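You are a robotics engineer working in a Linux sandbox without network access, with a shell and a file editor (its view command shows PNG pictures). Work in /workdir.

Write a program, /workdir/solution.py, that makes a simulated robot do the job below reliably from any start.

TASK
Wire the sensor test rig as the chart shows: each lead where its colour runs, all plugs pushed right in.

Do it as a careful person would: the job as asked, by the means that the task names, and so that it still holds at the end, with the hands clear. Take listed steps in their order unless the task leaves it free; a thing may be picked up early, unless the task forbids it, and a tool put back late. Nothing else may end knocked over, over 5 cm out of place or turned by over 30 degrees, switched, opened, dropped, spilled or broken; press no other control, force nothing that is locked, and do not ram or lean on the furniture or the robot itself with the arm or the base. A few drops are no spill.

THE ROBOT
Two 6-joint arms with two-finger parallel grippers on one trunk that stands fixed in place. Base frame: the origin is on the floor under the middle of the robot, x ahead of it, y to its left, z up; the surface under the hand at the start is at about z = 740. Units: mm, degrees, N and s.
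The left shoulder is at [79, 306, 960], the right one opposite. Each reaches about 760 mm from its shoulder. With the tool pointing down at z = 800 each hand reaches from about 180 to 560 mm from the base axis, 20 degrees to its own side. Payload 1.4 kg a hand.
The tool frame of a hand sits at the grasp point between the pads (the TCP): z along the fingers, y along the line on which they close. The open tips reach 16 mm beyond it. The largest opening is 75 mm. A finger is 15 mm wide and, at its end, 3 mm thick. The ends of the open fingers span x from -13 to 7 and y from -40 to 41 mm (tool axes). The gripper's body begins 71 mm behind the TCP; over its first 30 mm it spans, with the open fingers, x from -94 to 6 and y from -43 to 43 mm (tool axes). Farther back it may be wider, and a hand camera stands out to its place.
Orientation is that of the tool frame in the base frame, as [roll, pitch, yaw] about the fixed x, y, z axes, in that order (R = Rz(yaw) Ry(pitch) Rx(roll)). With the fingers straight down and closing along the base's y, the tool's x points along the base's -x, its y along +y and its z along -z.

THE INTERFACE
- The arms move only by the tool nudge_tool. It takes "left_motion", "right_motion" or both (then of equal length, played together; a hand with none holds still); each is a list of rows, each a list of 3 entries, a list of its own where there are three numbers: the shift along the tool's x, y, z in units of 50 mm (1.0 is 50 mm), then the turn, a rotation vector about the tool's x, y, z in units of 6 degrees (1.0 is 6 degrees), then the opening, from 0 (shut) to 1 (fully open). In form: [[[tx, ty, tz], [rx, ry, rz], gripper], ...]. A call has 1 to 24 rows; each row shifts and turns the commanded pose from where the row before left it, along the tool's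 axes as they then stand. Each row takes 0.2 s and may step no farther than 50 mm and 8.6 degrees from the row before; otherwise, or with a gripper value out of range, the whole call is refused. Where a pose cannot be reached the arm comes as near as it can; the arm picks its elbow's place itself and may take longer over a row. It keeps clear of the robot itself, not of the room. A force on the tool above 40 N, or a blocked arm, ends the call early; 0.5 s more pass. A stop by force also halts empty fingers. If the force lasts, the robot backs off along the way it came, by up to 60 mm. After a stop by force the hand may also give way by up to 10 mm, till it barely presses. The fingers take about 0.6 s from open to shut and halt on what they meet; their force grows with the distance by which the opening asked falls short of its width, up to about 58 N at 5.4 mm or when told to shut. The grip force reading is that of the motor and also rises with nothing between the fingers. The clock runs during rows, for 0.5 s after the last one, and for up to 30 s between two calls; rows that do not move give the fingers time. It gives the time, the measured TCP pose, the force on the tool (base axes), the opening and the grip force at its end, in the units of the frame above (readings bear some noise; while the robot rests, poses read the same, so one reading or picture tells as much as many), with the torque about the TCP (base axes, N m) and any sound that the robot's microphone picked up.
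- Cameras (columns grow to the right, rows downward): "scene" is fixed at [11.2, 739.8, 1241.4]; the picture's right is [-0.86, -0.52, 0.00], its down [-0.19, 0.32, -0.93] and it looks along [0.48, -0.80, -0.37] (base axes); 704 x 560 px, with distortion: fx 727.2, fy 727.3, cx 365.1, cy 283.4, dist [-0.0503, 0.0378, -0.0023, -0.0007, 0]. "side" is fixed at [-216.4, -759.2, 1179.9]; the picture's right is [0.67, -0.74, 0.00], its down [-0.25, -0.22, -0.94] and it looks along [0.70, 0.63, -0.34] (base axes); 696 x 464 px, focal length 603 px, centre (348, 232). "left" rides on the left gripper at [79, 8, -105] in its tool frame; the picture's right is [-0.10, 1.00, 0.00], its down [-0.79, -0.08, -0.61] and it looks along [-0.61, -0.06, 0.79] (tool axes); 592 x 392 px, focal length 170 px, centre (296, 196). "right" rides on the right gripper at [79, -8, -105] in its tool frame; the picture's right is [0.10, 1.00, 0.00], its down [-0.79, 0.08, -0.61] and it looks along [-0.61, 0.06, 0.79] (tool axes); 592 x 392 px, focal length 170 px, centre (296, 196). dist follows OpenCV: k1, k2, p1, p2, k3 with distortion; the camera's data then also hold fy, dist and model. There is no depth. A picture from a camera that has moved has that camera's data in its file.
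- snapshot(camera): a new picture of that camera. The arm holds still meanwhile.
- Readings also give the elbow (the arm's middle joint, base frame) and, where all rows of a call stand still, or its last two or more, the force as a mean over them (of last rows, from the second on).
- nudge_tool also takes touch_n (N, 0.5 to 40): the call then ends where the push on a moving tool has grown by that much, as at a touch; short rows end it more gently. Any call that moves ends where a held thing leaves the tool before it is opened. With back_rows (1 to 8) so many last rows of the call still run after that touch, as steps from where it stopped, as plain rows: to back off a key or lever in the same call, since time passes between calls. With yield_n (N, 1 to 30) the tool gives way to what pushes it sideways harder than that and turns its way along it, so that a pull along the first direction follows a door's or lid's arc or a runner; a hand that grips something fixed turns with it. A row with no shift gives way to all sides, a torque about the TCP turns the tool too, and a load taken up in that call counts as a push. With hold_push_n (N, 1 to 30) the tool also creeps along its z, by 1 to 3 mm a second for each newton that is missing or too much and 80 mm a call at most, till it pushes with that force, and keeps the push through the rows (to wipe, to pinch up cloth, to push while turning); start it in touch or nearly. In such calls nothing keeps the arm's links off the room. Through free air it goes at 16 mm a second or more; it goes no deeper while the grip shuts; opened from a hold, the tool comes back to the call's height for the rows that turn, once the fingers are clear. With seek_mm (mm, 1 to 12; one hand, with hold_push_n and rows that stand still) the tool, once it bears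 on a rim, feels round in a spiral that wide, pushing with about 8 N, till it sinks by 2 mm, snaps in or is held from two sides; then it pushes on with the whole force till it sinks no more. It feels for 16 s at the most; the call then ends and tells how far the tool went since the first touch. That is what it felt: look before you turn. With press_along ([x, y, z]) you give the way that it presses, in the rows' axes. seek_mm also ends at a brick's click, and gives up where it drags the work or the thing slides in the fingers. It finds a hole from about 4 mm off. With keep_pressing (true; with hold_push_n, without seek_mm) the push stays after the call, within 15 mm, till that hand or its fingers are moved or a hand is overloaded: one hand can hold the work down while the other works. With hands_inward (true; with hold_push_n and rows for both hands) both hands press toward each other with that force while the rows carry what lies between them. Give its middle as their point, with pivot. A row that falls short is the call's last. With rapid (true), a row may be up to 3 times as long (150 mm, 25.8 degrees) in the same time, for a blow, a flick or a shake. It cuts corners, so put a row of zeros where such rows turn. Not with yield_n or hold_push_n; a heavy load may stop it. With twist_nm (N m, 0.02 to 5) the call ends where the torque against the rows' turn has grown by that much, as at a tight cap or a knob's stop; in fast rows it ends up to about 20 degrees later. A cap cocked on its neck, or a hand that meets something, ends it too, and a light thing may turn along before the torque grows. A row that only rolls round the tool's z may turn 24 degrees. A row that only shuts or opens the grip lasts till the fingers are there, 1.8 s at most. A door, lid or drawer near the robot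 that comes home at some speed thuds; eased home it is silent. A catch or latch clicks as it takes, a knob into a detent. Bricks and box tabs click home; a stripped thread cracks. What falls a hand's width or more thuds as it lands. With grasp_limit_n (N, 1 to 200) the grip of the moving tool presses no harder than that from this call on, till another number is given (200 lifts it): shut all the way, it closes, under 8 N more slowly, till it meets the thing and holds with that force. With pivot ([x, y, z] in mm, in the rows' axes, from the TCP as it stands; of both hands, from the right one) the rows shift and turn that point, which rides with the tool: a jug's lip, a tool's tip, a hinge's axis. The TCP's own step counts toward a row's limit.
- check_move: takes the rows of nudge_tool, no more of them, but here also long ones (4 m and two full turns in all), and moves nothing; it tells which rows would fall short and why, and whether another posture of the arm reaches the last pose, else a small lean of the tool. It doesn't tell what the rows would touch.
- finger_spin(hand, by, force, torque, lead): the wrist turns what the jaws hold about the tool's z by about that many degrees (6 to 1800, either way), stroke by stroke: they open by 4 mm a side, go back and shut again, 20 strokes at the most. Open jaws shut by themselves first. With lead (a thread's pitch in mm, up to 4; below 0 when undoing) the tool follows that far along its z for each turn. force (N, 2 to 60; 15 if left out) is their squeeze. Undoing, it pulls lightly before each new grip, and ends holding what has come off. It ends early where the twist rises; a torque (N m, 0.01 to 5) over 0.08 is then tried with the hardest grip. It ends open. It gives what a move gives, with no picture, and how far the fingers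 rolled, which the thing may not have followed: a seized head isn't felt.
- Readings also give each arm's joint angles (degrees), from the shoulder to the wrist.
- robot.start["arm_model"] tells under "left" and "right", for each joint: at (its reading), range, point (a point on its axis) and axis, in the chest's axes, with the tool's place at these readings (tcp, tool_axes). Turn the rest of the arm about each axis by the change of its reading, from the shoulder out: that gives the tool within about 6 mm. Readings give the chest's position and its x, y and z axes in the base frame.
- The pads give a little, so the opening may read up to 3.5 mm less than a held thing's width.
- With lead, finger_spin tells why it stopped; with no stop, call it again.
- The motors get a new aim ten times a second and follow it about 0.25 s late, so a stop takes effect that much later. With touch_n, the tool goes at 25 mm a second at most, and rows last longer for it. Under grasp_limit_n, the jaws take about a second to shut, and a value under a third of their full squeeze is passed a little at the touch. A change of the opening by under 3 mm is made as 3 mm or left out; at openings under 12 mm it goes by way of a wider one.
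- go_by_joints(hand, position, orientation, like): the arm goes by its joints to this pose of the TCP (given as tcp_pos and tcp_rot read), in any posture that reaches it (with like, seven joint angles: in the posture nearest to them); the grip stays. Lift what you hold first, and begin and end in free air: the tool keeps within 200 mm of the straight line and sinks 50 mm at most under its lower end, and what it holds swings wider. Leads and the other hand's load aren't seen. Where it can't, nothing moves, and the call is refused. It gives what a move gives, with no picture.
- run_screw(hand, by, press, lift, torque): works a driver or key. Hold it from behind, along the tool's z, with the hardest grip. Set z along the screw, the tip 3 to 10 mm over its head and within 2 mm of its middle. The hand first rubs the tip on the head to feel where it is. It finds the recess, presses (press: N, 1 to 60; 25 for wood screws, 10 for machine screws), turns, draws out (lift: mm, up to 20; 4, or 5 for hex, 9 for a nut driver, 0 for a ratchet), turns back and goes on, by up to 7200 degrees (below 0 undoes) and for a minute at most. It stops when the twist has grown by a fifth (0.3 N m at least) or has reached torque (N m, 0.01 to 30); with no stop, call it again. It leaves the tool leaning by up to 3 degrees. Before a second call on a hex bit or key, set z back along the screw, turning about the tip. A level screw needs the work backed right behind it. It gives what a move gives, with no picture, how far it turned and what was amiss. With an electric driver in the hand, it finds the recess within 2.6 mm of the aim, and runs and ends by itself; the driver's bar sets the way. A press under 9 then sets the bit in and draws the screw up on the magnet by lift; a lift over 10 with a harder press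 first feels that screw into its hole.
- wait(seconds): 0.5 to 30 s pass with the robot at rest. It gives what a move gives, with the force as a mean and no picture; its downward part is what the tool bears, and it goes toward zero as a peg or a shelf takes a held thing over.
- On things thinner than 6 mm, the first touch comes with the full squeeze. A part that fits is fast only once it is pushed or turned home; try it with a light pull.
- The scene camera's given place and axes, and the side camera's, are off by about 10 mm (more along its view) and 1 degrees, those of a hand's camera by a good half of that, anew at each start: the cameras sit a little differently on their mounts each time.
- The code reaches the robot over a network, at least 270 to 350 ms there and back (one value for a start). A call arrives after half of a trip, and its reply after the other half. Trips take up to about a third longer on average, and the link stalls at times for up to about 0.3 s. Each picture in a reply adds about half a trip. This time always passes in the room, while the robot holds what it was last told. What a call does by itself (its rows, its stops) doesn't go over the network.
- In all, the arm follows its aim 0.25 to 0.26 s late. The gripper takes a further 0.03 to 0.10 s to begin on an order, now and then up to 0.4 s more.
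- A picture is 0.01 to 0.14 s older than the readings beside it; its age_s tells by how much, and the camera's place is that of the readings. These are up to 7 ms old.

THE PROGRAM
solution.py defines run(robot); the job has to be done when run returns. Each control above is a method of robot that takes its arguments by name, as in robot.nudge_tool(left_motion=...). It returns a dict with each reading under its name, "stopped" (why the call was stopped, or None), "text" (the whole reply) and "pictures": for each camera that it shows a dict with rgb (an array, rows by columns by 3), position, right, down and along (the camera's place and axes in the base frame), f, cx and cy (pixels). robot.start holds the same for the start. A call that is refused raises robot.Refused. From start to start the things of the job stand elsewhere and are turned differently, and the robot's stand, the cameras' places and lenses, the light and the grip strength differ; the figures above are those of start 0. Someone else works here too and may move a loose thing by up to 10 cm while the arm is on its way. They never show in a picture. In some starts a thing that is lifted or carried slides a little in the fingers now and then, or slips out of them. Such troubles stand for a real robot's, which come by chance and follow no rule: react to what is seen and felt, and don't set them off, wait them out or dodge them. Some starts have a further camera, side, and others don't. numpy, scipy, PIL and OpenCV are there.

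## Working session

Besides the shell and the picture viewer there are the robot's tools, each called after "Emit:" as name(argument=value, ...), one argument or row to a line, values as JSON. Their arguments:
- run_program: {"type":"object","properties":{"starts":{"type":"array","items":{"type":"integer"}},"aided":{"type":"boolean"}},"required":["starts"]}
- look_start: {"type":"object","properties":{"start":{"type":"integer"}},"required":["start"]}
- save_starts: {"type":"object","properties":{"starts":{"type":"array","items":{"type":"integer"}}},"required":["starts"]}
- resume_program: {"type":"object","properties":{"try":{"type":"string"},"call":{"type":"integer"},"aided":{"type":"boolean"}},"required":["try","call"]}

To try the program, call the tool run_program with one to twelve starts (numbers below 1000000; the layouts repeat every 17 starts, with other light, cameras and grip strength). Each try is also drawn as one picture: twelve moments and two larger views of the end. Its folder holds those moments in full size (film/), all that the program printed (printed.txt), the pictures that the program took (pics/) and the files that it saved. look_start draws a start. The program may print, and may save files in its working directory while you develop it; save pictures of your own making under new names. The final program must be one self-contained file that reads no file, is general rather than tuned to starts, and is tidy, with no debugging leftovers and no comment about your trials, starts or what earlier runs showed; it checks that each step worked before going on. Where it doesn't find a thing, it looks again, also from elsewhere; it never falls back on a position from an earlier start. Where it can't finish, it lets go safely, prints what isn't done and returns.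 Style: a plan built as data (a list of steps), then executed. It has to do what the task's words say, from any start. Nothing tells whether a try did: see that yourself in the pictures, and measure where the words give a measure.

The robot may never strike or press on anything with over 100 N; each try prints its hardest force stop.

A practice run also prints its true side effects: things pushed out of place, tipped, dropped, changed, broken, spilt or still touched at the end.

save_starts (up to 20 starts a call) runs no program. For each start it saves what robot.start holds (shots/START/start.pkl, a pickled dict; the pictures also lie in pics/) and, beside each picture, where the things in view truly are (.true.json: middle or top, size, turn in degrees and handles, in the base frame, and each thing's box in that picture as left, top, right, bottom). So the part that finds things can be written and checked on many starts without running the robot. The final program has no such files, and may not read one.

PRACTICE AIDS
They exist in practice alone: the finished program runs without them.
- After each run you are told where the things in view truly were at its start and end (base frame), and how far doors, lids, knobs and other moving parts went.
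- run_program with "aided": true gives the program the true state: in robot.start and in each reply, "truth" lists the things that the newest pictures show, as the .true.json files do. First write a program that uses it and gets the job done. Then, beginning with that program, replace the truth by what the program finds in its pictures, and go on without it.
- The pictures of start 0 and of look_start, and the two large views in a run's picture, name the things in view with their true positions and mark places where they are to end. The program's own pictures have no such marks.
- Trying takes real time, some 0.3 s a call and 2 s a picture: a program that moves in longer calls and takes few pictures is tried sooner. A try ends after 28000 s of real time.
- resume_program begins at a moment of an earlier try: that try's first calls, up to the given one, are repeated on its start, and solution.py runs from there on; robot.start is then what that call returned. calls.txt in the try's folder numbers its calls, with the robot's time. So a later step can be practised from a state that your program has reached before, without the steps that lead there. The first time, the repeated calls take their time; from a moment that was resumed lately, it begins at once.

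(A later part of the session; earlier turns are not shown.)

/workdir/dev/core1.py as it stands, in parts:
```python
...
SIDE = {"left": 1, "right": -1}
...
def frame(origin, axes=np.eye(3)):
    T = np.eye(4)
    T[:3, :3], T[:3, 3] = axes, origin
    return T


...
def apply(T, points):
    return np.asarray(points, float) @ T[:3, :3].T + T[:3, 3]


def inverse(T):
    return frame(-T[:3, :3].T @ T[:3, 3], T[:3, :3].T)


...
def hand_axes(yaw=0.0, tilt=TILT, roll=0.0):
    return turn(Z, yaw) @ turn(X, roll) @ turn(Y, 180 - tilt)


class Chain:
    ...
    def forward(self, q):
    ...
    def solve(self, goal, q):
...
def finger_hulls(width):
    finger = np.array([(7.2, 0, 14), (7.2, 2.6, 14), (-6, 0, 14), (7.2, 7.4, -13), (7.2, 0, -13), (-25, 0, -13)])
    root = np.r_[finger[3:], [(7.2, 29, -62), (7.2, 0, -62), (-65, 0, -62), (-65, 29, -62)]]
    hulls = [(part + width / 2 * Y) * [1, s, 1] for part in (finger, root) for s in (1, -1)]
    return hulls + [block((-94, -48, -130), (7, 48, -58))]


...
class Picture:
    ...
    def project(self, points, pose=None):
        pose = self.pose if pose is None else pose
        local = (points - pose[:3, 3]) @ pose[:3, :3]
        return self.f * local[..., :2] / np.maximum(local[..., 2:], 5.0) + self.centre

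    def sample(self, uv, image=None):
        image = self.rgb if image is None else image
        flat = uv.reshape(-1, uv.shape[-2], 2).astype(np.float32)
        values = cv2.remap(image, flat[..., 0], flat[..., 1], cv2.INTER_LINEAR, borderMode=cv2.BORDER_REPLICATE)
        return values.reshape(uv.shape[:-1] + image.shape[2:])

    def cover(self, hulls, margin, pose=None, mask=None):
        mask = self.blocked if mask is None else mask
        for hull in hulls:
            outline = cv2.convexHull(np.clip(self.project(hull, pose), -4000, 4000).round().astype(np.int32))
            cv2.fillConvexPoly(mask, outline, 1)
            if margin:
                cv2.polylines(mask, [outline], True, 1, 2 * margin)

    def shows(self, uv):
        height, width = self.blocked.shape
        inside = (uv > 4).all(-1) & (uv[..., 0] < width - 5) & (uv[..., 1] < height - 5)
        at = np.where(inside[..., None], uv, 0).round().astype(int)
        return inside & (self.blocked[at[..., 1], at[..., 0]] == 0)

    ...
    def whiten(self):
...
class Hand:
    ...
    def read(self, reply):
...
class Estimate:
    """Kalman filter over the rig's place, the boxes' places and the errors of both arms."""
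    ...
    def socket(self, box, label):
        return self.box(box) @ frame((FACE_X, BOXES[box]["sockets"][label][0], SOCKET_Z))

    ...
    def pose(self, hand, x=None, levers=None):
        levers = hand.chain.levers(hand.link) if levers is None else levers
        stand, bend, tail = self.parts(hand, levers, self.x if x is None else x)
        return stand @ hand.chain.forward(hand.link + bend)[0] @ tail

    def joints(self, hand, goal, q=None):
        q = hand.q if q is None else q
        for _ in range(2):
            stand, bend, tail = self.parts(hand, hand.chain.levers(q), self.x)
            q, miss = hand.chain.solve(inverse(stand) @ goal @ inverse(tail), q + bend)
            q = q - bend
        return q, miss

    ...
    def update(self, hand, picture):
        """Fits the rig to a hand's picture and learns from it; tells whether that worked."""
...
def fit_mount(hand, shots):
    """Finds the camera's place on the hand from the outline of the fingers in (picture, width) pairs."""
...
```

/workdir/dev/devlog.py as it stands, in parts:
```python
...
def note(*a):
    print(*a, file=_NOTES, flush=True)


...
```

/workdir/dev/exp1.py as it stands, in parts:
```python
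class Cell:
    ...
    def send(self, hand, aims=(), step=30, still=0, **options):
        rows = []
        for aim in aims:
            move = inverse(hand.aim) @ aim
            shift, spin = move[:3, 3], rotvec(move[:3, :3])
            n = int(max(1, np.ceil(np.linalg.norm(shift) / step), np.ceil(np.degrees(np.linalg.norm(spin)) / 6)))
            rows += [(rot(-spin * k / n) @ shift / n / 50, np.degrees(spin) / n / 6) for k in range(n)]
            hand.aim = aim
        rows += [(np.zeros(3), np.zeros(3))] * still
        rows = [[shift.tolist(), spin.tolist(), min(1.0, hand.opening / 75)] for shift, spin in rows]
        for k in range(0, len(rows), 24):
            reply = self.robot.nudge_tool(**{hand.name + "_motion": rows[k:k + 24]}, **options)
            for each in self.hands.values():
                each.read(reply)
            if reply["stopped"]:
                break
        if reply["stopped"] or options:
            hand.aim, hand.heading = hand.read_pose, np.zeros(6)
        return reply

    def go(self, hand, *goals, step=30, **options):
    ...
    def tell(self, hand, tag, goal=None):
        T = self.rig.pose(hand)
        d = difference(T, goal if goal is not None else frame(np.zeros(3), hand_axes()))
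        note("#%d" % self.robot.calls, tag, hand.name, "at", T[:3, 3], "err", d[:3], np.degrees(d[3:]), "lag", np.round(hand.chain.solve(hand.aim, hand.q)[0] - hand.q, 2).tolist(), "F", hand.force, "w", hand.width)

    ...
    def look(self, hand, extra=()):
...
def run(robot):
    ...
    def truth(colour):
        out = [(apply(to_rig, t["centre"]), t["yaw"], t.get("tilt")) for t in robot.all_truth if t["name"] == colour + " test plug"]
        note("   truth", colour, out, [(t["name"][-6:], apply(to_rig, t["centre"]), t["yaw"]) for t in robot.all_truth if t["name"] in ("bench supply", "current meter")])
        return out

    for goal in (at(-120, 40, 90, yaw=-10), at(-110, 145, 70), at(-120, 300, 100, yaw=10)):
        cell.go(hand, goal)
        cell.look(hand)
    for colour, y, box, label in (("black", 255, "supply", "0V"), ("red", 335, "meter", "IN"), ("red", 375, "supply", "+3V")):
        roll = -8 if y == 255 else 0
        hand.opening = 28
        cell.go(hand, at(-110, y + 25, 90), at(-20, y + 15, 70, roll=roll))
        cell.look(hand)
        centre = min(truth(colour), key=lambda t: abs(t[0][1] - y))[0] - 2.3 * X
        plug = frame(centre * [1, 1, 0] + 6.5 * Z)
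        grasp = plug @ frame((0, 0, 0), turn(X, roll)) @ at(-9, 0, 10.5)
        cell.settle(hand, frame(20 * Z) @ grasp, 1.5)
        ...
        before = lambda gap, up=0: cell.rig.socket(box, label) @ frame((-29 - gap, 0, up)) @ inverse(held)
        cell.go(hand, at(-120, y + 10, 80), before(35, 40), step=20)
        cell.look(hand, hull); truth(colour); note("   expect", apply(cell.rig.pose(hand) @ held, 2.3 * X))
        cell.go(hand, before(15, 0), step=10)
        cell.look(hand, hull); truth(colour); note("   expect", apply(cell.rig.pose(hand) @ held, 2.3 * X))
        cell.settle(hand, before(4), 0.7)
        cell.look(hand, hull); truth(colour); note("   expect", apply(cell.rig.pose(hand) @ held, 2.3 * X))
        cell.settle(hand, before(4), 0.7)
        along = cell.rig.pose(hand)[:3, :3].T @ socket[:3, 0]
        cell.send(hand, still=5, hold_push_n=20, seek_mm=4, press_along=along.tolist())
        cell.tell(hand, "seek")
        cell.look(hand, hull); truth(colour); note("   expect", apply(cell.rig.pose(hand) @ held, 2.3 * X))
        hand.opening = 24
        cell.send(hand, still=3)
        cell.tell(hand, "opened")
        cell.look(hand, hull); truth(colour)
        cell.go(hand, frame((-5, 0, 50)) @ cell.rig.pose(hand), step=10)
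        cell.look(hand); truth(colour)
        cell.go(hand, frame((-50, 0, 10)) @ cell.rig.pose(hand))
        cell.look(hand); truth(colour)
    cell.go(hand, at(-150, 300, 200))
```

```bash
cd /workdir/dev; cat > k1.py <<'EOF'
from core1 import *
import pickle
np.set_printoptions(suppress=True,linewidth=200,precision=2)
A=[];
for s in (2,4,16):
    L=pickle.load(open(f'../runs/003_start{s}/log.pkl','rb'));st=L[0][1]
    H={n:Hand(n,st) for n in SIDE}
    prev=L[0][2]
    for n in SIDE:
      rows=[];W=[]
      for tag,r,c in L[1:]:
        if tag=='snap': continue
        h=H[n];h.read(r)
        if np.allclose(c[n][0],prev[n][0]): continue
        prev=c
        qc=h.chain.solve(frame(*c[n]),h.q)[0]
        T,pts,ax=h.chain.forward(h.q)
        Jt=np.c_[np.cross(ax,T[:3,3]-pts)/1000,ax]
        rows.append(-np.linalg.inv(Jt)*np.radians(qc-h.q));W.append(np.r_[h.force,r[n+'_moment']])
      rows=np.array(rows);W=np.array(W)
      for sl in (slice(0,3),slice(3,6)):
        a=rows[:,sl].reshape(-1,6);b=W[:,sl].ravel()
        K=np.linalg.lstsq(a,b,rcond=None)[0];print(s,n,K,np.std(a@K-b).round(2),b.std().round(2))
L=pickle.load(open('../runs/004_start2/log.pkl','rb'))
for k in (40,79,122): print(L[k][2]['text'],'\n')
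print(L[0][2]['arm_model']['left'])
EOF
python3 k1.py
```

```text
2 left [23.27 35.62 33.55  8.49  4.44  1.44] 1.57 2.44
2 left [-8.37 -2.38  2.24  1.91  4.74  3.16] 0.04 0.06
2 right [-4.48 42.25 51.97 -6.39 31.51 17.26] 1.59 2.65
2 right [-7.9  -2.68  3.49  1.32  5.66  4.87] 0.04 0.06
4 left [14.82 35.53 29.41  2.52 65.99 -1.29] 1.72 2.65
4 left [-8.84 -0.75  0.64  2.26  7.53  4.12] 0.04 0.07
4 right [ 3.8  50.07 44.94  3.29  7.57 21.31] 1.79 2.67
4 right [-1.5  -2.02  1.01  2.88  3.17  5.32] 0.05 0.07
16 left [26.58 49.94 43.89  6.67 -2.95 25.  ] 1.55 3.26
16 left [-5.86  0.36 -0.49  5.18  5.15  6.09] 0.04 0.07
16 right [10.87 59.48 45.02 10.38 53.78 10.2 ] 1.35 3.14
16 right [-2.94  0.36  0.52  4.81  4.37  6.1 ] 0.04 0.07
clock: 64.1
left_tcp_pos: [384.3, 135.2, 797.7]
left_tcp_rot: [-179.5, 24.1, 179.7]
left_contact_force: [-8.4, -3.9, 4.8]
left_mean force: [-11.02, -0.74, 5.39]
left_moment: [0.04, -0.03, 0.09]
left_gripper_width: 11.9
left_grip_force: 54.0
left_joint angles: [28.8, 22.8, 0.0, 122.4, 13.1, 100.7, 26.3]
left_elbow: [167.0, 241.0, 1203.0]
right_tcp_pos: [300.2, -379.1, 981.9]
right_tcp_rot: [-180.0, 24.4, 179.8]
right_contact_force: [0.7, 0.0, 0.5]
right_mean force: [1.36, -0.25, 0.7]
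right_moment: [-0.02, 0.03, -0.07]
right_gripper_width: 30.3
right_grip_force: 0.0
right_joint angles: [-20.5, -16.6, 0.0, 118.9, 54.6, 81.8, -18.6]
right_elbow: [8.0, -281.0, 1212.7]
left joints allow a turn about the tool's z of: [150.0, -90.0]
the left tool went since the first touch: [5.5, 1.3, 3.0]
chest position: [-0.4, -0.1, 960.0]
chest axes: [[1.0, 0.0, 0.0003], [0.0, 1.0, 0.0001], [-0.0003, -0.0001, 1.0]] 

clock: 139.8
left_tcp_pos: [378.6, 4.6, 795.7]
left_tcp_rot: [178.2, 18.2, 176.2]
left_contact_force: [-14.4, 3.9, 2.2]
left_mean force: [-13.04, 3.88, 3.37]
left_moment: [0.0, -0.03, 0.04]
left_gripper_width: 11.9
left_grip_force: 53.9
left_joint angles: [44.2, 40.7, 0.0, 91.6, 34.8, 103.0, 39.2]
left_elbow: [198.0, 166.0, 1160.1]
right_tcp_pos: [300.0, -378.9, 981.8]
right_tcp_rot: [-180.0, 24.6, 179.9]
right_contact_force: [0.4, -0.2, -0.1]
right_mean force: [0.64, -0.12, 0.26]
right_moment: [-0.03, 0.06, 0.0]
right_gripper_width: 30.3
right_grip_force: 0.1
right_joint angles: [-20.5, -16.7, 0.0, 119.0, 54.6, 81.7, -18.6]
right_elbow: [8.0, -280.0, 1212.9]
left joints allow a turn about the tool's z of: [160.0, -80.0]
the left tool went since the first touch: [4.5, 1.0, 0.1]
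chest position: [-0.3, 0.0, 960.0]
chest axes: [[1.0, 0.0, 0.0003], [0.0, 1.0, 0.0], [-0.0003, 0.0, 1.0]] 

clock: 199.7
left_tcp_pos: [373.1, 94.9, 796.5]
left_tcp_rot: [-177.9, 25.7, -180.0]
left_contact_force: [-0.7, -0.8, 1.2]
left_mean force: [-15.9, -1.13, 0.04]
left_moment: [-0.05, 0.06, -0.02]
left_gripper_width: 11.9
left_grip_force: 54.0
left_joint angles: [35.3, 24.0, 0.0, 121.5, 12.0, 102.7, 32.3]
left_elbow: [164.1, 226.0, 1201.0]
right_tcp_pos: [300.1, -378.9, 981.9]
right_tcp_rot: [-180.0, 24.6, 179.9]
right_contact_force: [0.8, -0.2, 0.3]
right_mean force: [0.35, -0.02, 0.06]
right_moment: [0.01, -0.06, 0.01]
right_gripper_width: 30.3
right_grip_force: 0.1
right_joint angles: [-20.5, -16.8, 0.0, 119.0, 54.5, 81.7, -18.7]
right_elbow: [6.9, -280.0, 1212.9]
left joints allow a turn about the tool's z of: [160.0, -80.0]
the left tool went since the first touch: [8.7, 2.4, 4.6]
chest position: [-0.1, 0.0, 960.0]
chest axes: [[1.0, 0.0, 0.0001], [0.0, 1.0, 0.0], [-0.0001, 0.0, 1.0]]
stopped in row 5 (left hand): it sank and bears again, or is held from two sides; the commanded pose is now the measured one 

{'at': [-32.33, 5.51, 0.0, 93.67, 80.26, 90.78, -32.09], 'range': [[-148.0, 173.0], [-88.0, 118.0], [0.0, 0.0], [2.0, 175.0], [-88.0, 88.0], [2.0, 178.0], [-118.0, 118.0]], 'point': [[60.0, 300.0, -40.9], [76.9, 310.7, 0.0], [76.9, 310.7, 0.0], [98.3, 324.2, 262.8], [310.8, 458.7, 282.9], [344.8, 480.2, 209.3], [311.4, 459.7, 173.6]], 'axis': [[0.0, 0.0, -1.0], [-0.5347, 0.845, 0.0], [0.0, 0.0, 0.0], [-0.5347, 0.845, 0.0], [-0.5347, 0.845, 0.0], [0.845, 0.5347, 0.0098], [-0.0009, -0.0168, 0.9999]], 'slides': [False, False, False, False, False, False, False], 'tcp': [267.6, 461.7, 42.6], 'tool_axes': [[-1.0, -0.0042, -0.001], [-0.0043, 0.9999, 0.0168], [0.0009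, 0.0168, -0.9999]]}
```

```bash
cd /workdir/dev; python3 - <<'EOF'
s=open('exp1.py').read()
s=s.replace('''        if reply["stopped"] or options:
''','''        if reply["stopped"]:
''')
a=s.index('        along = cell.rig.pose(hand)'); b=s.index('        hand.opening = 24')
s=s[:a]+'''        tip = lambda: apply(inverse(cell.rig.socket(box, label)) @ cell.rig.pose(hand) @ held, 29 * X)
        cell.go(hand, before(2), step=3); note("tip", tip())
        cell.go(hand, before(0.5), step=3); note("tip", tip())
        lag0 = hand.chain.solve(hand.aim, hand.q)[0] - hand.link
        for F in (0, 2, 4, 6, 8, 10, 12, 15, 18, 21):
            depth = tip()[0]
            here = cell.rig.joints(hand, before(-depth))[0]
            lag0 = lag0 + 0.5 * (here - hand.link)
            want = cell.rig.joints(hand, before(-depth - 2))[0]
            T, points, axes = hand.chain.forward(hand.q)
            bias = np.degrees(np.cross(axes, apply(T @ held, 29 * X) - points) @ (F * X) / 1000 / np.array([80, 80, 80, 10, 10, 10]))
            r = cell.send(hand, [hand.chain.forward(want + lag0 + bias)[0]], step=3, still=2)
            cell.tell(hand, "push %d" % F, before(-tip()[0]))
            t0 = tip()
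            cell.rig.P[4:13:3, 4:13:3] += np.eye(3) * 0.5
            cell.look(hand, hull); note("   tip", t0, tip(), r.get("left_mean force"), [k for k in r if "sound" in k or "hear" in k], r["text"].split("chest axes")[1][60:]); truth(colour)
        cell.send(hand, [hand.chain.forward(hand.q)[0]], step=8)
        hand.heading = np.zeros(6)
        cell.tell(hand, "relaxed", before(-tip()[0]))
        cell.look(hand, hull); note("   tip", tip()); truth(colour)
'''+s[b:]
s=s.replace('''if t["name"] == colour + " test plug"]
        note("   truth", colour, out, [(t["name"][-6:], apply(to_rig, t["centre"]), t["yaw"]) for t in robot.all_truth if t["name"] in ("bench supply", "current meter")])''','''if t["name"] == colour + " test plug"]
        note("   truth", *[o for t in out for o in t], *[apply(to_rig, t["centre"])[:2] for t in robot.all_truth if t["name"] in ("bench supply", "current meter")])''')
s=s.replace('''("red", 335, "meter", "IN"), ("red", 375, "supply", "+3V"))''','''("red", 335, "supply", "+3V"))''')
open('exp2.py','w').write(s)
EOF
cat core1.py exp2.py devlog.py > ../solution.py
```

```text
(no output)
```

Emit:
run_program(
  starts=[2],
  aided=true,
)

```text
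start 2: the program ran to its end; ended at 197 s after 126 calls; force stops 0; side effects: none; picture: runs/005_start2/film.png
truly, at the start (base frame, mm): red test lead middle [332.0, 345.0, 754.0]; red test plug middle [477.0, 365.0, 757.0], turned 90.0 degrees; red test plug middle [477.0, 325.0, 757.0], turned 90.0 degrees; black test lead middle [332.0, 265.0, 754.0]; black test plug middle [477.0, 285.0, 757.0], turned 90.0 degrees; black test plug middle [477.0, 245.0, 757.0], turned 90.0 degrees; yellow test lead middle [333.0, -285.0, 754.0]; yellow test plug middle [478.0, -265.0, 757.0], turned 90.0 degrees; yellow test plug middle [478.0, -305.0, 757.0], turned 90.0 degrees; blue test lead middle [332.0, -365.0, 754.0]; blue test plug middle [478.0, -345.0, 757.0], turned 90.0 degrees; blue test plug middle [478.0, -385.0, 757.0], turned 90.0 degrees; sensor cradle middle [460.0, -155.0, 800.0], turned -90.0 degrees; current meter middle [460.0, -10.0, 793.0], turned -90.0 degrees; grey parts board middle [365.0, -10.0, 768.0], turned -90.0 degrees; bench supply middle [460.0, 135.0, 793.0], turned -90.0 degrees
truly, at the end (base frame, mm): red test lead middle [314.0, 239.0, 760.0]; red test plug middle [476.0, 365.0, 757.0], turned 109.0 degrees; red test plug middle [400.0, 95.0, 783.0], turned 90.0 degrees; black test lead middle [305.0, 239.0, 758.0]; black test plug middle [477.0, 285.0, 757.0], turned 91.0 degrees; black test plug middle [400.0, 135.0, 783.0], turned 90.0 degrees; yellow test lead middle [333.0, -285.0, 754.0]; yellow test plug middle [478.0, -265.0, 757.0], turned 90.0 degrees; yellow test plug middle [478.0, -305.0, 757.0], turned 90.0 degrees; blue test lead middle [333.0, -365.0, 754.0]; blue test plug middle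 [478.0, -345.0, 757.0], turned 90.0 degrees; blue test plug middle [478.0, -385.0, 757.0], turned 90.0 degrees; bench supply middle [462.0, 135.0, 793.0], turned -90.0 degrees; sensor cradle middle [461.0, -155.0, 800.0], turned -90.0 degrees; grey parts board middle [366.0, -10.0, 768.0], turned -90.0 degrees; current meter middle [461.0, -10.0, 793.0], turned -90.0 degrees
```

```bash
cd /workdir; sed 's/array//g; s/  */ /g' runs/005_start2/notes.txt | grep -v look | awk '/^tip/{p=1} /opened/{print; p=0} p' | cut -c1-220
```

```text
tip [-3.4 -0.3 -0.2]
#41 go left at [-85.9 145.4 42.7] err [-1. 0.1 -0.1] [ 0.1 0.2 -0.3] lag [-0.57, 0.8, -0.51, -1.09, -0.31, -0.35] F [-4.5 2. 1.7] w 11.9
tip [-1.5 -0.1 -0.2]
#42 push 0 left at [-84.9 145.7 43. ] err [0.1 0.3 0.2] [-0.1 0.3 -0.2] lag [-0.41, 0.94, -0.54, -1.45, 0.17, 0.06] F [-5.9 2. 2.3] w 11.9
 tip [-0.5 0.2 0. ] [-0.8 -0. -0.1] [-6.07, 1.74, 2.8] [] 
 truth [ 17. 295. 6.] 90.0 90 [-75. 145. 32.] 90.0 90 [ 0. 145.] [0. 0.]
#44 push 2 left at [-83.5 145.5 43.1] err [0. 0.1 0.3] [-0.1 0.1 -0.2] lag [-0.59, 0.69, -0.98, -3.7, 1.1, 0.11] F [-6.2 1.4 1.6] w 11.9
 tip [ 0.7 -0. 0.2] [0.6 0. 0. ] [-6.81, 1.31, 2.5] [] 
 truth [ 17. 295. 6.] 90.0 90 [-73. 145. 32.] 90.0 90 [ 0. 145.] [0. 0.]
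#46 push 4 left at [-81.6 145.4 43.1] err [-0. 0. 0.3] [-0.2 -0.1 0. ] lag [-0.76, 0.51, -1.61, -5.81, 2.11, 0.05] F [-8.2 0.2 2.5] w 11.9
 tip [ 2.5 -0. 0.3] [ 1.8 -0. -0. ] [-7.25, 0.37, 2.52] [] 
 truth [ 17. 295. 6.] 90.0 90 [-72. 145. 32.] 90.0 90 [ 0. 145.] [0. 0.]
#48 push 6 left at [-78.4 145.5 43.2] err [-0.1 0.1 0.4] [-0.1 -0.4 0.3] lag [-1.04, 0.18, -2.09, -7.86, 2.64, -0.17] F [-10.1 2.7 -0.3] w 11.9
 tip [5.2 0.2 0.7] [ 5. -0. 0.1] [-10.52, 2.81, -0.52] [] 
 truth [ 17. 295. 6.] 90.0 90 [-68. 145. 32.] 90.0 90 [ 0. 145.] [0. 0.]
#50 push 8 left at [-75.8 145.8 42.9] err [-0.1 0.3 0.1] [-0.1 -0.4 0.3] lag [-1.37, 0.08, -2.99, -9.93, 3.51, -0.27] F [-12.5 0. 0.5] w 11.9
 tip [7.7 0.5 0.3] [ 6.2 -0.1 0. ] [-12.32, 0.96, 1.4] [] 
 truth [ 17. 295. 6.] 90.0 90 [-67. 145. 32.] 90.0 90 [ 0. 145.] [0. 0.]
#52 push 10 left at [-75.2 145.5 42.8] err [ 0. -0. 0.1] [-0. 0.2 0.2] lag [-1.69, -0.15, -3.35, -12.9, 4.56, -0.4] F [-15.1 0.8 2.4] w 11.9
 tip [ 7.4 0.1 -0.1] [ 6.9 -0.1 -0. ] [-15.17, 1.07, 2.1] [] 
 truth [ 17. 295. 6.] 90.0 90 [-67. 145. 32.] 90.0 89 [ 0. 145.] [0. 0.]
#54 push 12 left at [-74.2 145.4 43.2] err [ 0. -0.2 0.4] [0. 0.2 0. ] lag [-1.93, -0.37, -3.65, -15.76, 5.5, -0.35] F [-16.2 1.5 2.8] w 11.9
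 tip [ 8. -0.2 0.3] [ 7.2 -0.1 -0. ] [-15.78, 0.7, 2.7] [] 
 truth [ 17. 295. 6.] 90.0 90 [-66. 145. 32.] 90.0 89 [ 1. 145.] [0. 0.]
 #56 nudge_tool {} stopped: stopped in row 11 (left hand): the arm was blocked; the commanded pose is now the measured one | left joints allow a turn about the tool's z of: [150.0, -90.0] heard: snap stops so far: 1 stop
#56 push 15 left at [-74.2 144.9 41.7] err [ 0.1 -0.6 -1.1] [ 0.1 0.5 -0.3] lag [0.0, 0.0, 0.0, 0.0, 0.0, 0.0] F [ 2. -0.6 -1.5] w 11.9
 tip [ 7.5 -0.8 -1.4] [10.9 -0.1 -0. ] [-16.41, -0.01, 1.01] ['heard'] 
heard: snap
stops so far: 1
stopped in row 11 (left hand): the arm was blocked; the commanded pose is now the measured one
 truth [ 17. 295. 6.] 90.0 90 [-62. 145. 32.] 90.0 90 [ 1. 145.] [0. 0.]
 #59 nudge_tool {} stopped: stopped in row 24 (left hand): the arm was blocked; the commanded pose is now the measured one | left joints allow a turn about the tool's z of: [150.0, -90.0] stops so far: 2 stopped in row 2
#59 push 18 left at [-71.8 145.5 42.9] err [-0. -0.1 0.1] [-0.6 -0. -0.1] lag [0.0, 0.0, 0.0, 0.0, 0.0, 0.0] F [ 0.6 -1.1 -3.2] w 11.9
 tip [11.9 -0.2 0.1] [11.2 -0.1 0.1] None [] 
stops so far: 2
stopped in row 24 (left hand): the arm was blocked; the commanded pose is now the measured one
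 truth [ 17. 295. 6.] 90.0 90 [-61. 145. 32.] 90.0 90 [ 1. 145.] [1. 0.]
 #62 nudge_tool {} stopped: stopped in row 24 (left hand): the arm was blocked; the commanded pose is now the measured one | left joints allow a turn about the tool's z of: [150.0, -90.0] stops so far: 3 stopped in row 2
#62 push 21 left at [-71.8 145.7 43.1] err [-0. 0.2 0.3] [-1.3 -0.2 0.1] lag [0.0, 0.0, 0.0, 0.0, 0.0, 0.0] F [ 1.2 -0.6 -3.5] w 11.9
 tip [11.4 0. 0.4] [11.2 -0. 0.1] None [] 
stops so far: 3
stopped in row 24 (left hand): the arm was blocked; the commanded pose is now the measured one
 truth [ 17. 295. 6.] 90.0 90 [-61. 145. 32.] 90.0 90 [ 2. 145.] [1. 0.]
#64 relaxed left at [-71.7 145.8 42.6] err [-0. 0.2 -0.2] [-1.1 -0.2 0.2] lag [-0.04, -0.03, -0.01, 0.08, -0.15, -0.02] F [ 0.1 -0.9 -0.6] w 11.9
 tip [11.2 -0. 0.1]
 truth [ 17. 295. 6.] 90.0 90 [-61. 145. 32.] 90.0 90 [ 2. 145.] [1. 0.]
#66 opened left at [-71.7 145.6 42.7] err [-71.7 145.6 42.7] [-1.2 -0.2 0.2] lag [-0.04, -0.03, -0.01, 0.08, -0.15, -0.02] F [ 0.4 0.2 -0.3] w 23.9
tip [-3. 1.1 0. ]
#97 go left at [-85.8 105.2 42.8] err [ 0.8 -0.7 1. ] [-0.1 -0.2 -0.1] lag [-0.17, 0.8, -1.05, 1.59, -0.92, -0.27] F [-4. 0.8 0. ] w 12.0
tip [ 0.4 -0.8 1.1]
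#98 push 0 left at [-84.5 105.7 42.5] err [ 0. -0.3 0.7] [ 0.3 0.2 -0. ] lag [-0.39, 0.87, -0.67, 0.8, -1.12, -0.36] F [-5.6 3. 1. ] w 12.0
 tip [ 1.6 -0.2 0.5] [ 1.5 -0.1 0.6] [-5.39, 3.21, 2.16] [] so far: 3
 truth [ 16. 374. 6.] 108.0 90 [-73. 105. 32.] 90.0 90 [ 2. 145.] [1. 0.]
#100 push 2 left at [-82.9 106.1 42.8] err [0.1 0.2 1. ] [ 0.4 0.3 -0. ] lag [-0.62, 0.62, -0.73, -2.06, 0.08, -0.26] F [-3.1 -1.2 2.1] w 11.9
 tip [3.2 0.3 0.8] [ 2.6 -0.1 0.7] [-2.77, -0.7, 1.88] [] 
stops so far: 3
 truth [ 16. 374. 6.] 108.0 90 [-72. 105. 32.] 90.0 90 [ 2. 145.] [1. 0.]
#102 push 4 left at [-81.7 106.5 42.9] err [0. 0.6 1.1] [ 0.3 0.2 -0.1] lag [-0.91, 0.52, -1.15, -4.43, 1.2, -0.13] F [-5.6 0.5 3. ] w 11.9
 tip [4. 0.6 0.9] [ 3.7 -0.1 0.7] [-5.36, -0.33, 3.19] [] 
stops so far: 3
 truth [ 16. 374. 6.] 108.0 90 [-71. 105. 32.] 90.0 90 [ 2. 145.] [1. 0.]
#104 push 6 left at [-77.9 105.9 42.7] err [-0.1 -0. 0.9] [-0.1 -0.3 0.1] lag [-1.03, 0.2, -1.59, -6.0, 2.32, -0.06] F [-6.6 -0.5 2.1] w 11.9
 tip [ 7.8 -0. 1.1] [ 7.4 -0.1 0.7] [-6.63, -0.96, 2.32] [] 
stops so far: 3
 truth [ 16. 374. 6.] 108.0 90 [-67. 105. 32.] 90.0 90 [ 2. 145.] [1. 0.]
#106 push 8 left at [-76.6 106. 42.2] err [-0.1 0. 0.4] [-0.1 -0.3 0.1] lag [-1.61, 0.36, -2.8, -7.77, 3.11, -0.29] F [-14.2 0.9 2.2] w 11.9
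 tip [8.9 0. 0.6] [ 8.4 -0.1 0.7] [-13.92, 2.26, 2.13] [] 
stops so far: 3
 truth [ 16. 374. 6.] 108.0 90 [-66. 105. 32.] 90.0 90 [ 2. 145.] [1. 0.]
#108 push 10 left at [-75.4 105.8 42.8] err [-0.1 -0.1 1. ] [ 0. -0.3 -0.1] lag [-1.97, 0.32, -3.31, -10.16, 4.14, -0.12] F [-15. 2.4 2.1] w 11.9
 tip [ 9.8 -0.2 1.2] [ 8.9 -0.1 0.7] [-15.45, 2.33, 1.94] [] 
stops so far: 3
 truth [ 16. 374. 6.] 108.0 90 [-66. 105. 32.] 90.0 90 [ 2. 145.] [1. 0.]
#110 push 12 left at [-73.9 106.5 42.5] err [-0. 0.6 0.6] [ 0.1 -0.2 -0.1] lag [-2.17, 0.1, -3.77, -12.4, 5.23, 0.09] F [-17.8 1.3 2.9] w 11.9
 tip [10.7 0.6 0.8] [9.8 0. 0.6] [-18.22, 2.53, 3.44] [] 
stops so far: 3
 truth [ 16. 374. 6.] 108.0 90 [-65. 105. 32.] 89.0 90 [ 2. 145.] [1. 0.]
#112 push 15 left at [-69.9 106.1 42.8] err [-0.1 0.2 0.9] [-0.3 -0.4 0.2] lag [-2.35, -0.33, -4.27, -15.36, 6.91, 0.13] F [-19. 1.3 1.8] w 11.9
 tip [14.4 0.3 1.2] [13.9 0. 0.7] [-17.39, 0.89, 1.96] ['heard'] 
heard: snap
stops so far: 3
 truth [ 16. 374. 6.] 108.0 90 [-61. 105. 32.] 90.0 90 [ 2. 145.] [1. 0.]
#114 push 18 left at [-68.5 105.9 42.7] err [0. 0. 0.9] [-0. 0.1 0.1] lag [-3.07, -0.36, -5.22, -19.3, 8.34, -0.16] F [-25.7 2.3 2.5] w 11.9
 tip [15.3 0.1 0.9] [14.1 -0.1 0.6] [-25.38, 2.82, 2.92] [] 
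stops so far: 3
 truth [ 16. 374. 6.] 108.0 90 [-60. 105. 32.] 90.0 89 [ 2. 145.] [1. 0.]
#116 push 21 left at [-67.9 105.9 42.8] err [0. 0. 1.] [0. 0.1 0. ] lag [-3.55, -0.61, -5.86, -23.04, 9.81, -0.14] F [-27.1 2.8 4.7] w 11.9
 tip [15. 0.1 0.9] [14.2 0. 0.6] [-27.61, 2.46, 4.84] [] 
stops so far: 3
 truth [ 16. 374. 6.] 109.0 90 [-60. 105. 32.] 90.0 90 [ 2. 145.] [1. 0.]
#118 relaxed left at [-72.5 106.1 40.5] err [ 0.2 0.3 -1.3] [-0.1 1.1 -0.3] lag [-0.37, 0.16, -0.42, -0.43, 0.82, -0.21] F [-3.1 1.1 0.4] w 11.9
 tip [13.6 0.1 0.5]
 truth [ 16. 375. 6.] 109.0 90 [-60. 105. 32.] 90.0 90 [ 2. 145.] [1. 0.]
#120 opened left at [-68.1 108.2 43.3] err [-68.1 108.2 43.3] [0.4 0.3 0.6] lag [-0.38, 0.18, -0.37, -0.39, -0.28, -0.26] F [-1.7 0.1 0.9] w 23.9
```

```bash
cd /workdir; python3 -c "
import cv2,glob,numpy as np,pickle
L=pickle.load(open('runs/005_start2/log.pkl','rb'))
S=[k for k,l in enumerate(L) if l[0]=='snapshot'];print(S)
sel=[17,27,29,31,33,38,57,65,69,86,88,90,92,96,113,123]
sel=[min(S,key=lambda s:abs(s-k)) for k in sel];print(sel)
ims=[]
for k in sel:
    im=L[k][2]['pictures']['left']['rgb'][110:220,245:365,::-1]
    im=cv2.resize(np.clip(255*(im/255.)**0.7,0,255).astype(np.uint8),None,fx=3,fy=3,interpolation=cv2.INTER_CUBIC);cv2.putText(im,str(k),(4,18),0,.6,(0,255,0),2);ims.append(im)
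cv2.imwrite('pics/z.png',np.vstack([np.hstack(ims[i:i+4]) for i in (0,4,8,12)]))
"
```

```text
[2, 4, 6, 8, 10, 12, 14, 18, 25, 27, 29, 31, 33, 38, 43, 45, 47, 49, 51, 53, 55, 57, 60, 63, 65, 67, 69, 71, 73, 77, 85, 87, 89, 91, 93, 95, 99, 101, 103, 105, 107, 109, 111, 113, 115, 117, 119, 121, 123, 125]
[18, 27, 29, 31, 33, 38, 57, 65, 69, 85, 87, 89, 91, 95, 113, 123]
```

View /workdir/pics/z.png

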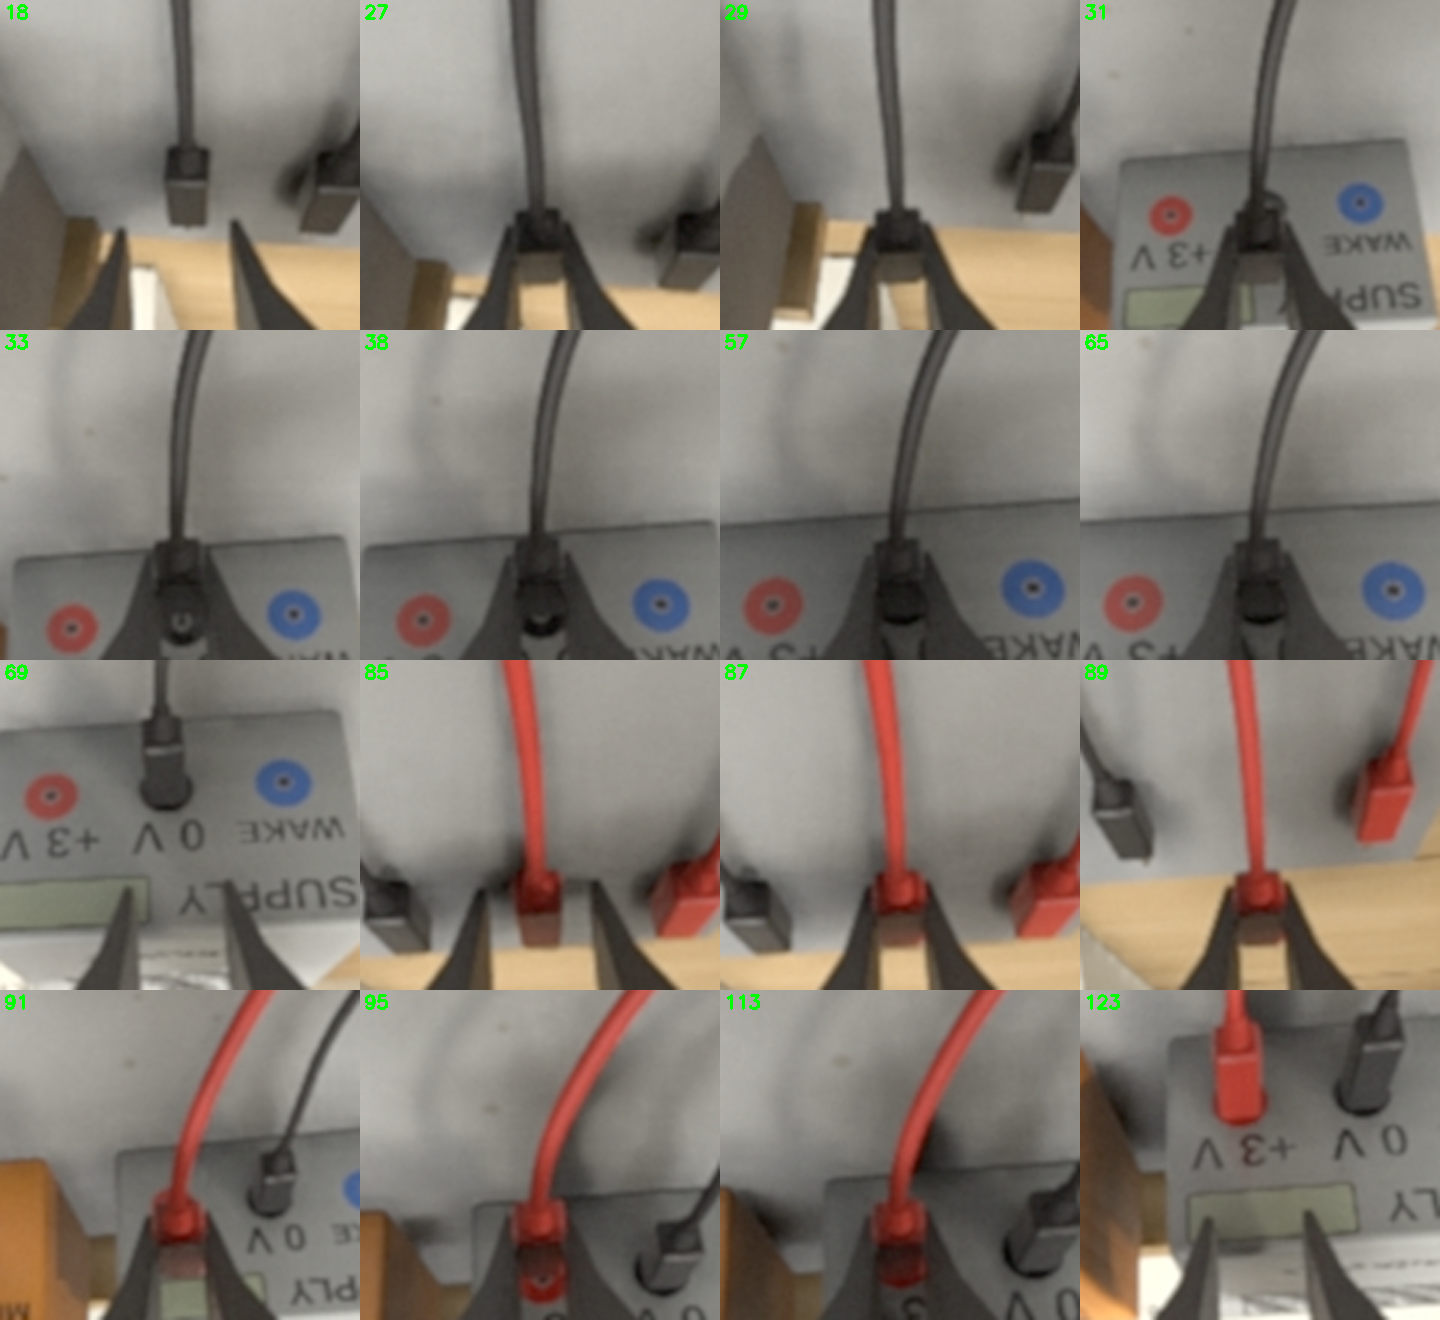

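```bash
cd /workdir/dev; cat > r1.py <<'EOF'
from core1 import *
import pickle
st=pickle.load(open('../shots/2/start.pkl','rb'))
H={n:Hand(n,st) for n in SIDE}
lay={0:(460,-160),1:(463,-175),2:(460,-10),3:(510,40),4:(461,-93),5:(409,-22),7:(410,-160),8:(558,-72),9:(410,-110),11:(460,-47),16:(510,-60)}
def elbow(n,x,y,z,yaw=0,tilt=31):
    h=H[n];q,m=h.chain.solve(frame((x,y,z),hand_axes(yaw,tilt)),np.array([0,30,90,30,90,0.]))
    return (q if m<0.5 else None)
f=lambda q:'--' if q is None else '%d'%q[2]
print('sockets 185 145 105 20 -20 -105 -145 -185 | plugs 375 335 295 255 -255 -295 -335 -375')
for k,(xm,ym) in lay.items():
    print(k,xm,ym,' '.join('%s/%s'%(f(elbow('left',xm-73,ym+y,793)),f(elbow('right',xm-73,ym+y,793))) for y in (185,145,105,20,-20,-105,-145,-185)),'|',' '.join('%s/%s'%(f(elbow('left',xm+6,ym+y,768)),f(elbow('right',xm+6,ym+y,768))) for y in (375,335,295,255,-255,-295,-335,-375)))
for x in (260,300,340,380,420,460): print(x,[f(elbow('left',x,y,768)) for y in range(-200,1,25)])
for yaw in range(-180,181,30): print(yaw,[None if q is None else q.round().astype(int).tolist() for q in (elbow('left',350,0,768,yaw),elbow('left',470,330,768,yaw),elbow('left',350,0,768,yaw,0))])
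EOF
python3 r1.py
```

```text
sockets 185 145 105 20 -20 -105 -145 -185 | plugs 375 335 295 255 -255 -295 -335 -375
0 460 -160 108/96 99/106 88/115 54/129 --/134 --/140 --/141 --/140 | 119/-- 115/-- 111/-- 105/52 --/116 --/112 --/106 --/99
1 463 -175 104/99 94/109 82/117 44/130 --/135 --/140 --/140 --/138 | 117/-- 113/-- 108/33 101/58 --/114 --/109 --/103 --/96
2 460 -10 133/24 128/57 122/74 105/100 95/109 66/125 45/131 --/135 | 120/-- 121/-- 122/-- 120/-- --/121 --/122 --/121 --/119
3 510 40 126/-- 123/-- 118/26 105/74 96/86 72/106 56/112 26/118 | 102/-- 105/-- 107/-- 107/-- --/104 --/107 --/107 --/107
4 461 -93 121/75 114/88 105/99 82/118 67/125 --/135 --/138 --/140 | 121/-- 120/-- 117/-- 114/-- --/120 --/118 --/115 --/110
5 409 -22 142/55 136/74 129/88 111/112 100/121 72/137 53/143 --/148 | 134/-- 135/-- 135/-- 133/-- --/135 --/135 --/133 --/131
7 410 -160 117/105 107/115 97/124 67/139 44/144 --/151 --/152 --/151 | 131/-- 128/-- 123/49 117/69 --/129 --/124 --/118 --/111
8 558 -72 101/18 95/53 86/68 62/91 42/98 --/109 --/112 --/115 | 92/-- 91/-- 89/-- 86/-- --/91 --/90 --/87 --/83
9 410 -110 128/91 119/102 110/112 86/130 71/137 --/148 --/151 --/152 | 134/-- 132/-- 129/-- 124/43 --/133 --/130 --/126 --/120
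11 460 -47 129/56 122/73 115/87 96/109 84/117 47/131 --/135 --/138 | 121/-- 122/-- 121/-- 118/-- --/122 --/121 --/119 --/116
16 510 -60 115/45 109/65 102/79 81/101 67/108 --/120 --/124 --/127 | 107/-- 107/-- 106/-- 103/-- --/107 --/106 --/104 --/100
260 ['49', '63', '75', '85', '93', '101', '109', '116', '122']
300 ['40', '58', '70', '80', '89', '97', '104', '111', '118']
340 ['21', '49', '63', '74', '83', '91', '99', '106', '112']
380 ['--', '34', '53', '65', '75', '84', '92', '99', '105']
420 ['--', '--', '37', '54', '65', '75', '83', '90', '97']
460 ['--', '--', '--', '35', '52', '63', '72', '80', '87']
-180 [None, None, None]
-150 [[40, 51, 81, 59, 61, -113], None, [52, 43, 95, 42, 90, -98]]
-120 [[39, 42, 98, 34, 59, -79], None, [52, 48, 87, 45, 90, -68]]
-90 [[41, 36, 111, 11, 67, -45], [-11, 47, 89, 50, 60, -103], [50, 51, 80, 49, 90, -40]]
-60 [[44, 33, 118, -1, 82, -14], [-11, 38, 105, 25, 61, -68], [47, 54, 76, 51, 90, -13]]
-30 [[48, 33, 118, -1, 99, 16], [-8, 33, 116, 5, 71, -34], [44, 53, 76, 51, 90, 14]]
0 [[51, 36, 111, 13, 114, 47], [-5, 31, 121, -3, 88, -4], [42, 51, 80, 49, 90, 42]]
30 [[53, 42, 97, 36, 121, 81], [-1, 32, 118, 2, 104, 25], [40, 47, 88, 45, 90, 70]]
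60 [[52, 52, 80, 61, 118, 115], [2, 37, 109, 19, 117, 58], [40, 43, 95, 41, 90, 100]]
90 [None, [3, 44, 94, 43, 121, 93], None]
120 [None, None, None]
150 [None, None, None]
180 [None, None, None]
```

```bash
cd /workdir; python3 -c "
import cv2,glob,numpy as np,pickle
ims=[]
for s in (5,7,8,3):
    ims.append(np.hstack([cv2.imread(f'shots/{s}/pics/000_{c}.png') for c in ('left','right')]))
cv2.imwrite('pics/z.png',np.vstack([i[:290] for i in ims]))
"
```

```text
(no output)
```

View /workdir/pics/z.png

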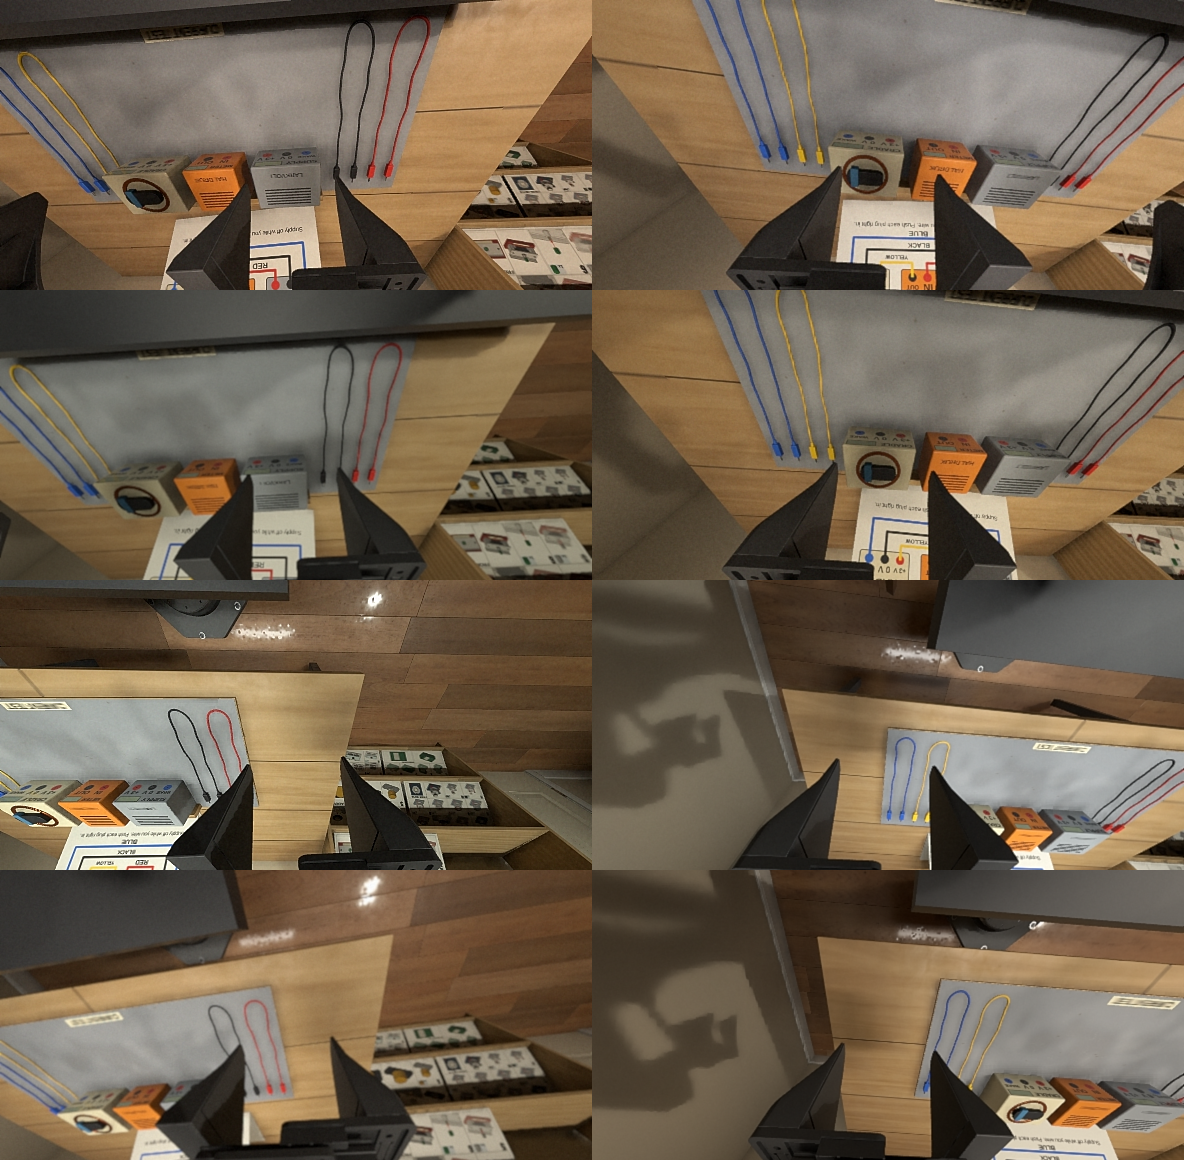

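```bash
cd /workdir/dev; cat > rp.py <<'EOF'
"""replay helpers: yields (tag, hand, picture, estimate, truth) for logged pictures"""
import pickle, numpy as np
def old(C,s):
    L=pickle.load(open(f'../runs/003_start{s}/log.pkl','rb'));st=L[0][1]
    H={n:C.Hand(n,st) for n in C.SIDE};E=C.Estimate()
    for n,h in H.items():
        first=[r['pictures'][n] for tag,r,c in L if tag=='snap' and n in r['pictures']][0]
        h.mount=C.fit_mount(h,[(C.Picture(st['pictures'][n],None),75),(C.Picture(first,None),L[3][1][n+'_gripper_width'])])[0]
    for k,(tag,r,c) in enumerate(L):
        if tag!='snap':
            for h in H.values(): h.read(r)
            continue
        (n,d),=r['pictures'].items();h=H[n]
        p=C.Picture(d,E.pose(h)@h.mount);p.cover(C.finger_hulls(h.width),3,h.mount);p.whiten()
        E.update(h,p);yield k,h,p,E
EOF
cat > c1.py <<'EOF'
import core1 as C, rp, cv2, pickle
from core1 import *
np.set_printoptions(suppress=True,linewidth=200,precision=2)
PL=dict(red=(375,335),black=(295,255),yellow=(-255,-295),blue=(-335,-375))
ims=[];keep=[]
for s in (2,4,16):
    acc={}
    for k,h,p,E in rp.old(C,s):
        keep.append((s,k,p,E.x.copy()))
        for c,ys in PL.items():
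            for y in ys:
                if np.linalg.norm(p.pose[:3,3]-(15,y,6))>230: continue
                for nm,pt in (('top',(17,y,13)),('rear',(1,y+5,10)),('bg',(25,y+20,0)),('wood',(100,y,-11))):
                    uv=p.project(np.array([pt],float))
                    if p.shows(uv)[0]: acc.setdefault((c,nm),[]).append(p.sample(uv[None])[0,0])
    print(s,*['%s-%s %s'%(c,nm,np.median(v,0).round().astype(int).tolist()) for (c,nm),v in sorted(acc.items())],sep='; ')
pickle.dump(keep,open('keep.pkl','wb'))
EOF
python3 c1.py
```

```text
2; black-bg [148, 147, 147]; black-rear [40, 39, 38]; black-top [58, 55, 53]; black-wood [244, 199, 139]; blue-bg [102, 101, 100]; blue-rear [30, 54, 108]; blue-top [42, 74, 144]; blue-wood [191, 150, 105]; red-bg [150, 140, 135]; red-rear [157, 99, 96]; red-top [215, 55, 43]; red-wood [226, 183, 125]; yellow-bg [149, 148, 150]; yellow-rear [182, 151, 80]; yellow-top [264, 215, 39]; yellow-wood [204, 160, 111]
4; black-bg [152, 152, 154]; black-rear [24, 22, 22]; black-top [58, 55, 54]; black-wood [248, 204, 141]; blue-bg [96, 95, 94]; blue-rear [17, 40, 91]; blue-top [41, 71, 140]; blue-wood [197, 157, 107]; red-bg [143, 144, 141]; red-rear [130, 52, 49]; red-top [205, 51, 40]; red-wood [224, 182, 124]; yellow-bg [171, 165, 148]; yellow-rear [156, 119, 22]; yellow-top [286, 239, 46]; yellow-wood [213, 169, 114]
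16; black-bg [147, 148, 149]; black-rear [35, 33, 32]; black-top [50, 47, 43]; black-wood [238, 195, 131]; blue-bg [89, 88, 88]; blue-rear [20, 44, 97]; blue-top [38, 67, 128]; blue-wood [176, 136, 93]; red-bg [159, 157, 155]; red-rear [169, 92, 89]; red-top [229, 56, 43]; red-wood [222, 179, 118]; yellow-bg [141, 140, 140]; yellow-rear [152, 121, 45]; yellow-top [273, 223, 41]; yellow-wood [217, 173, 120]
```

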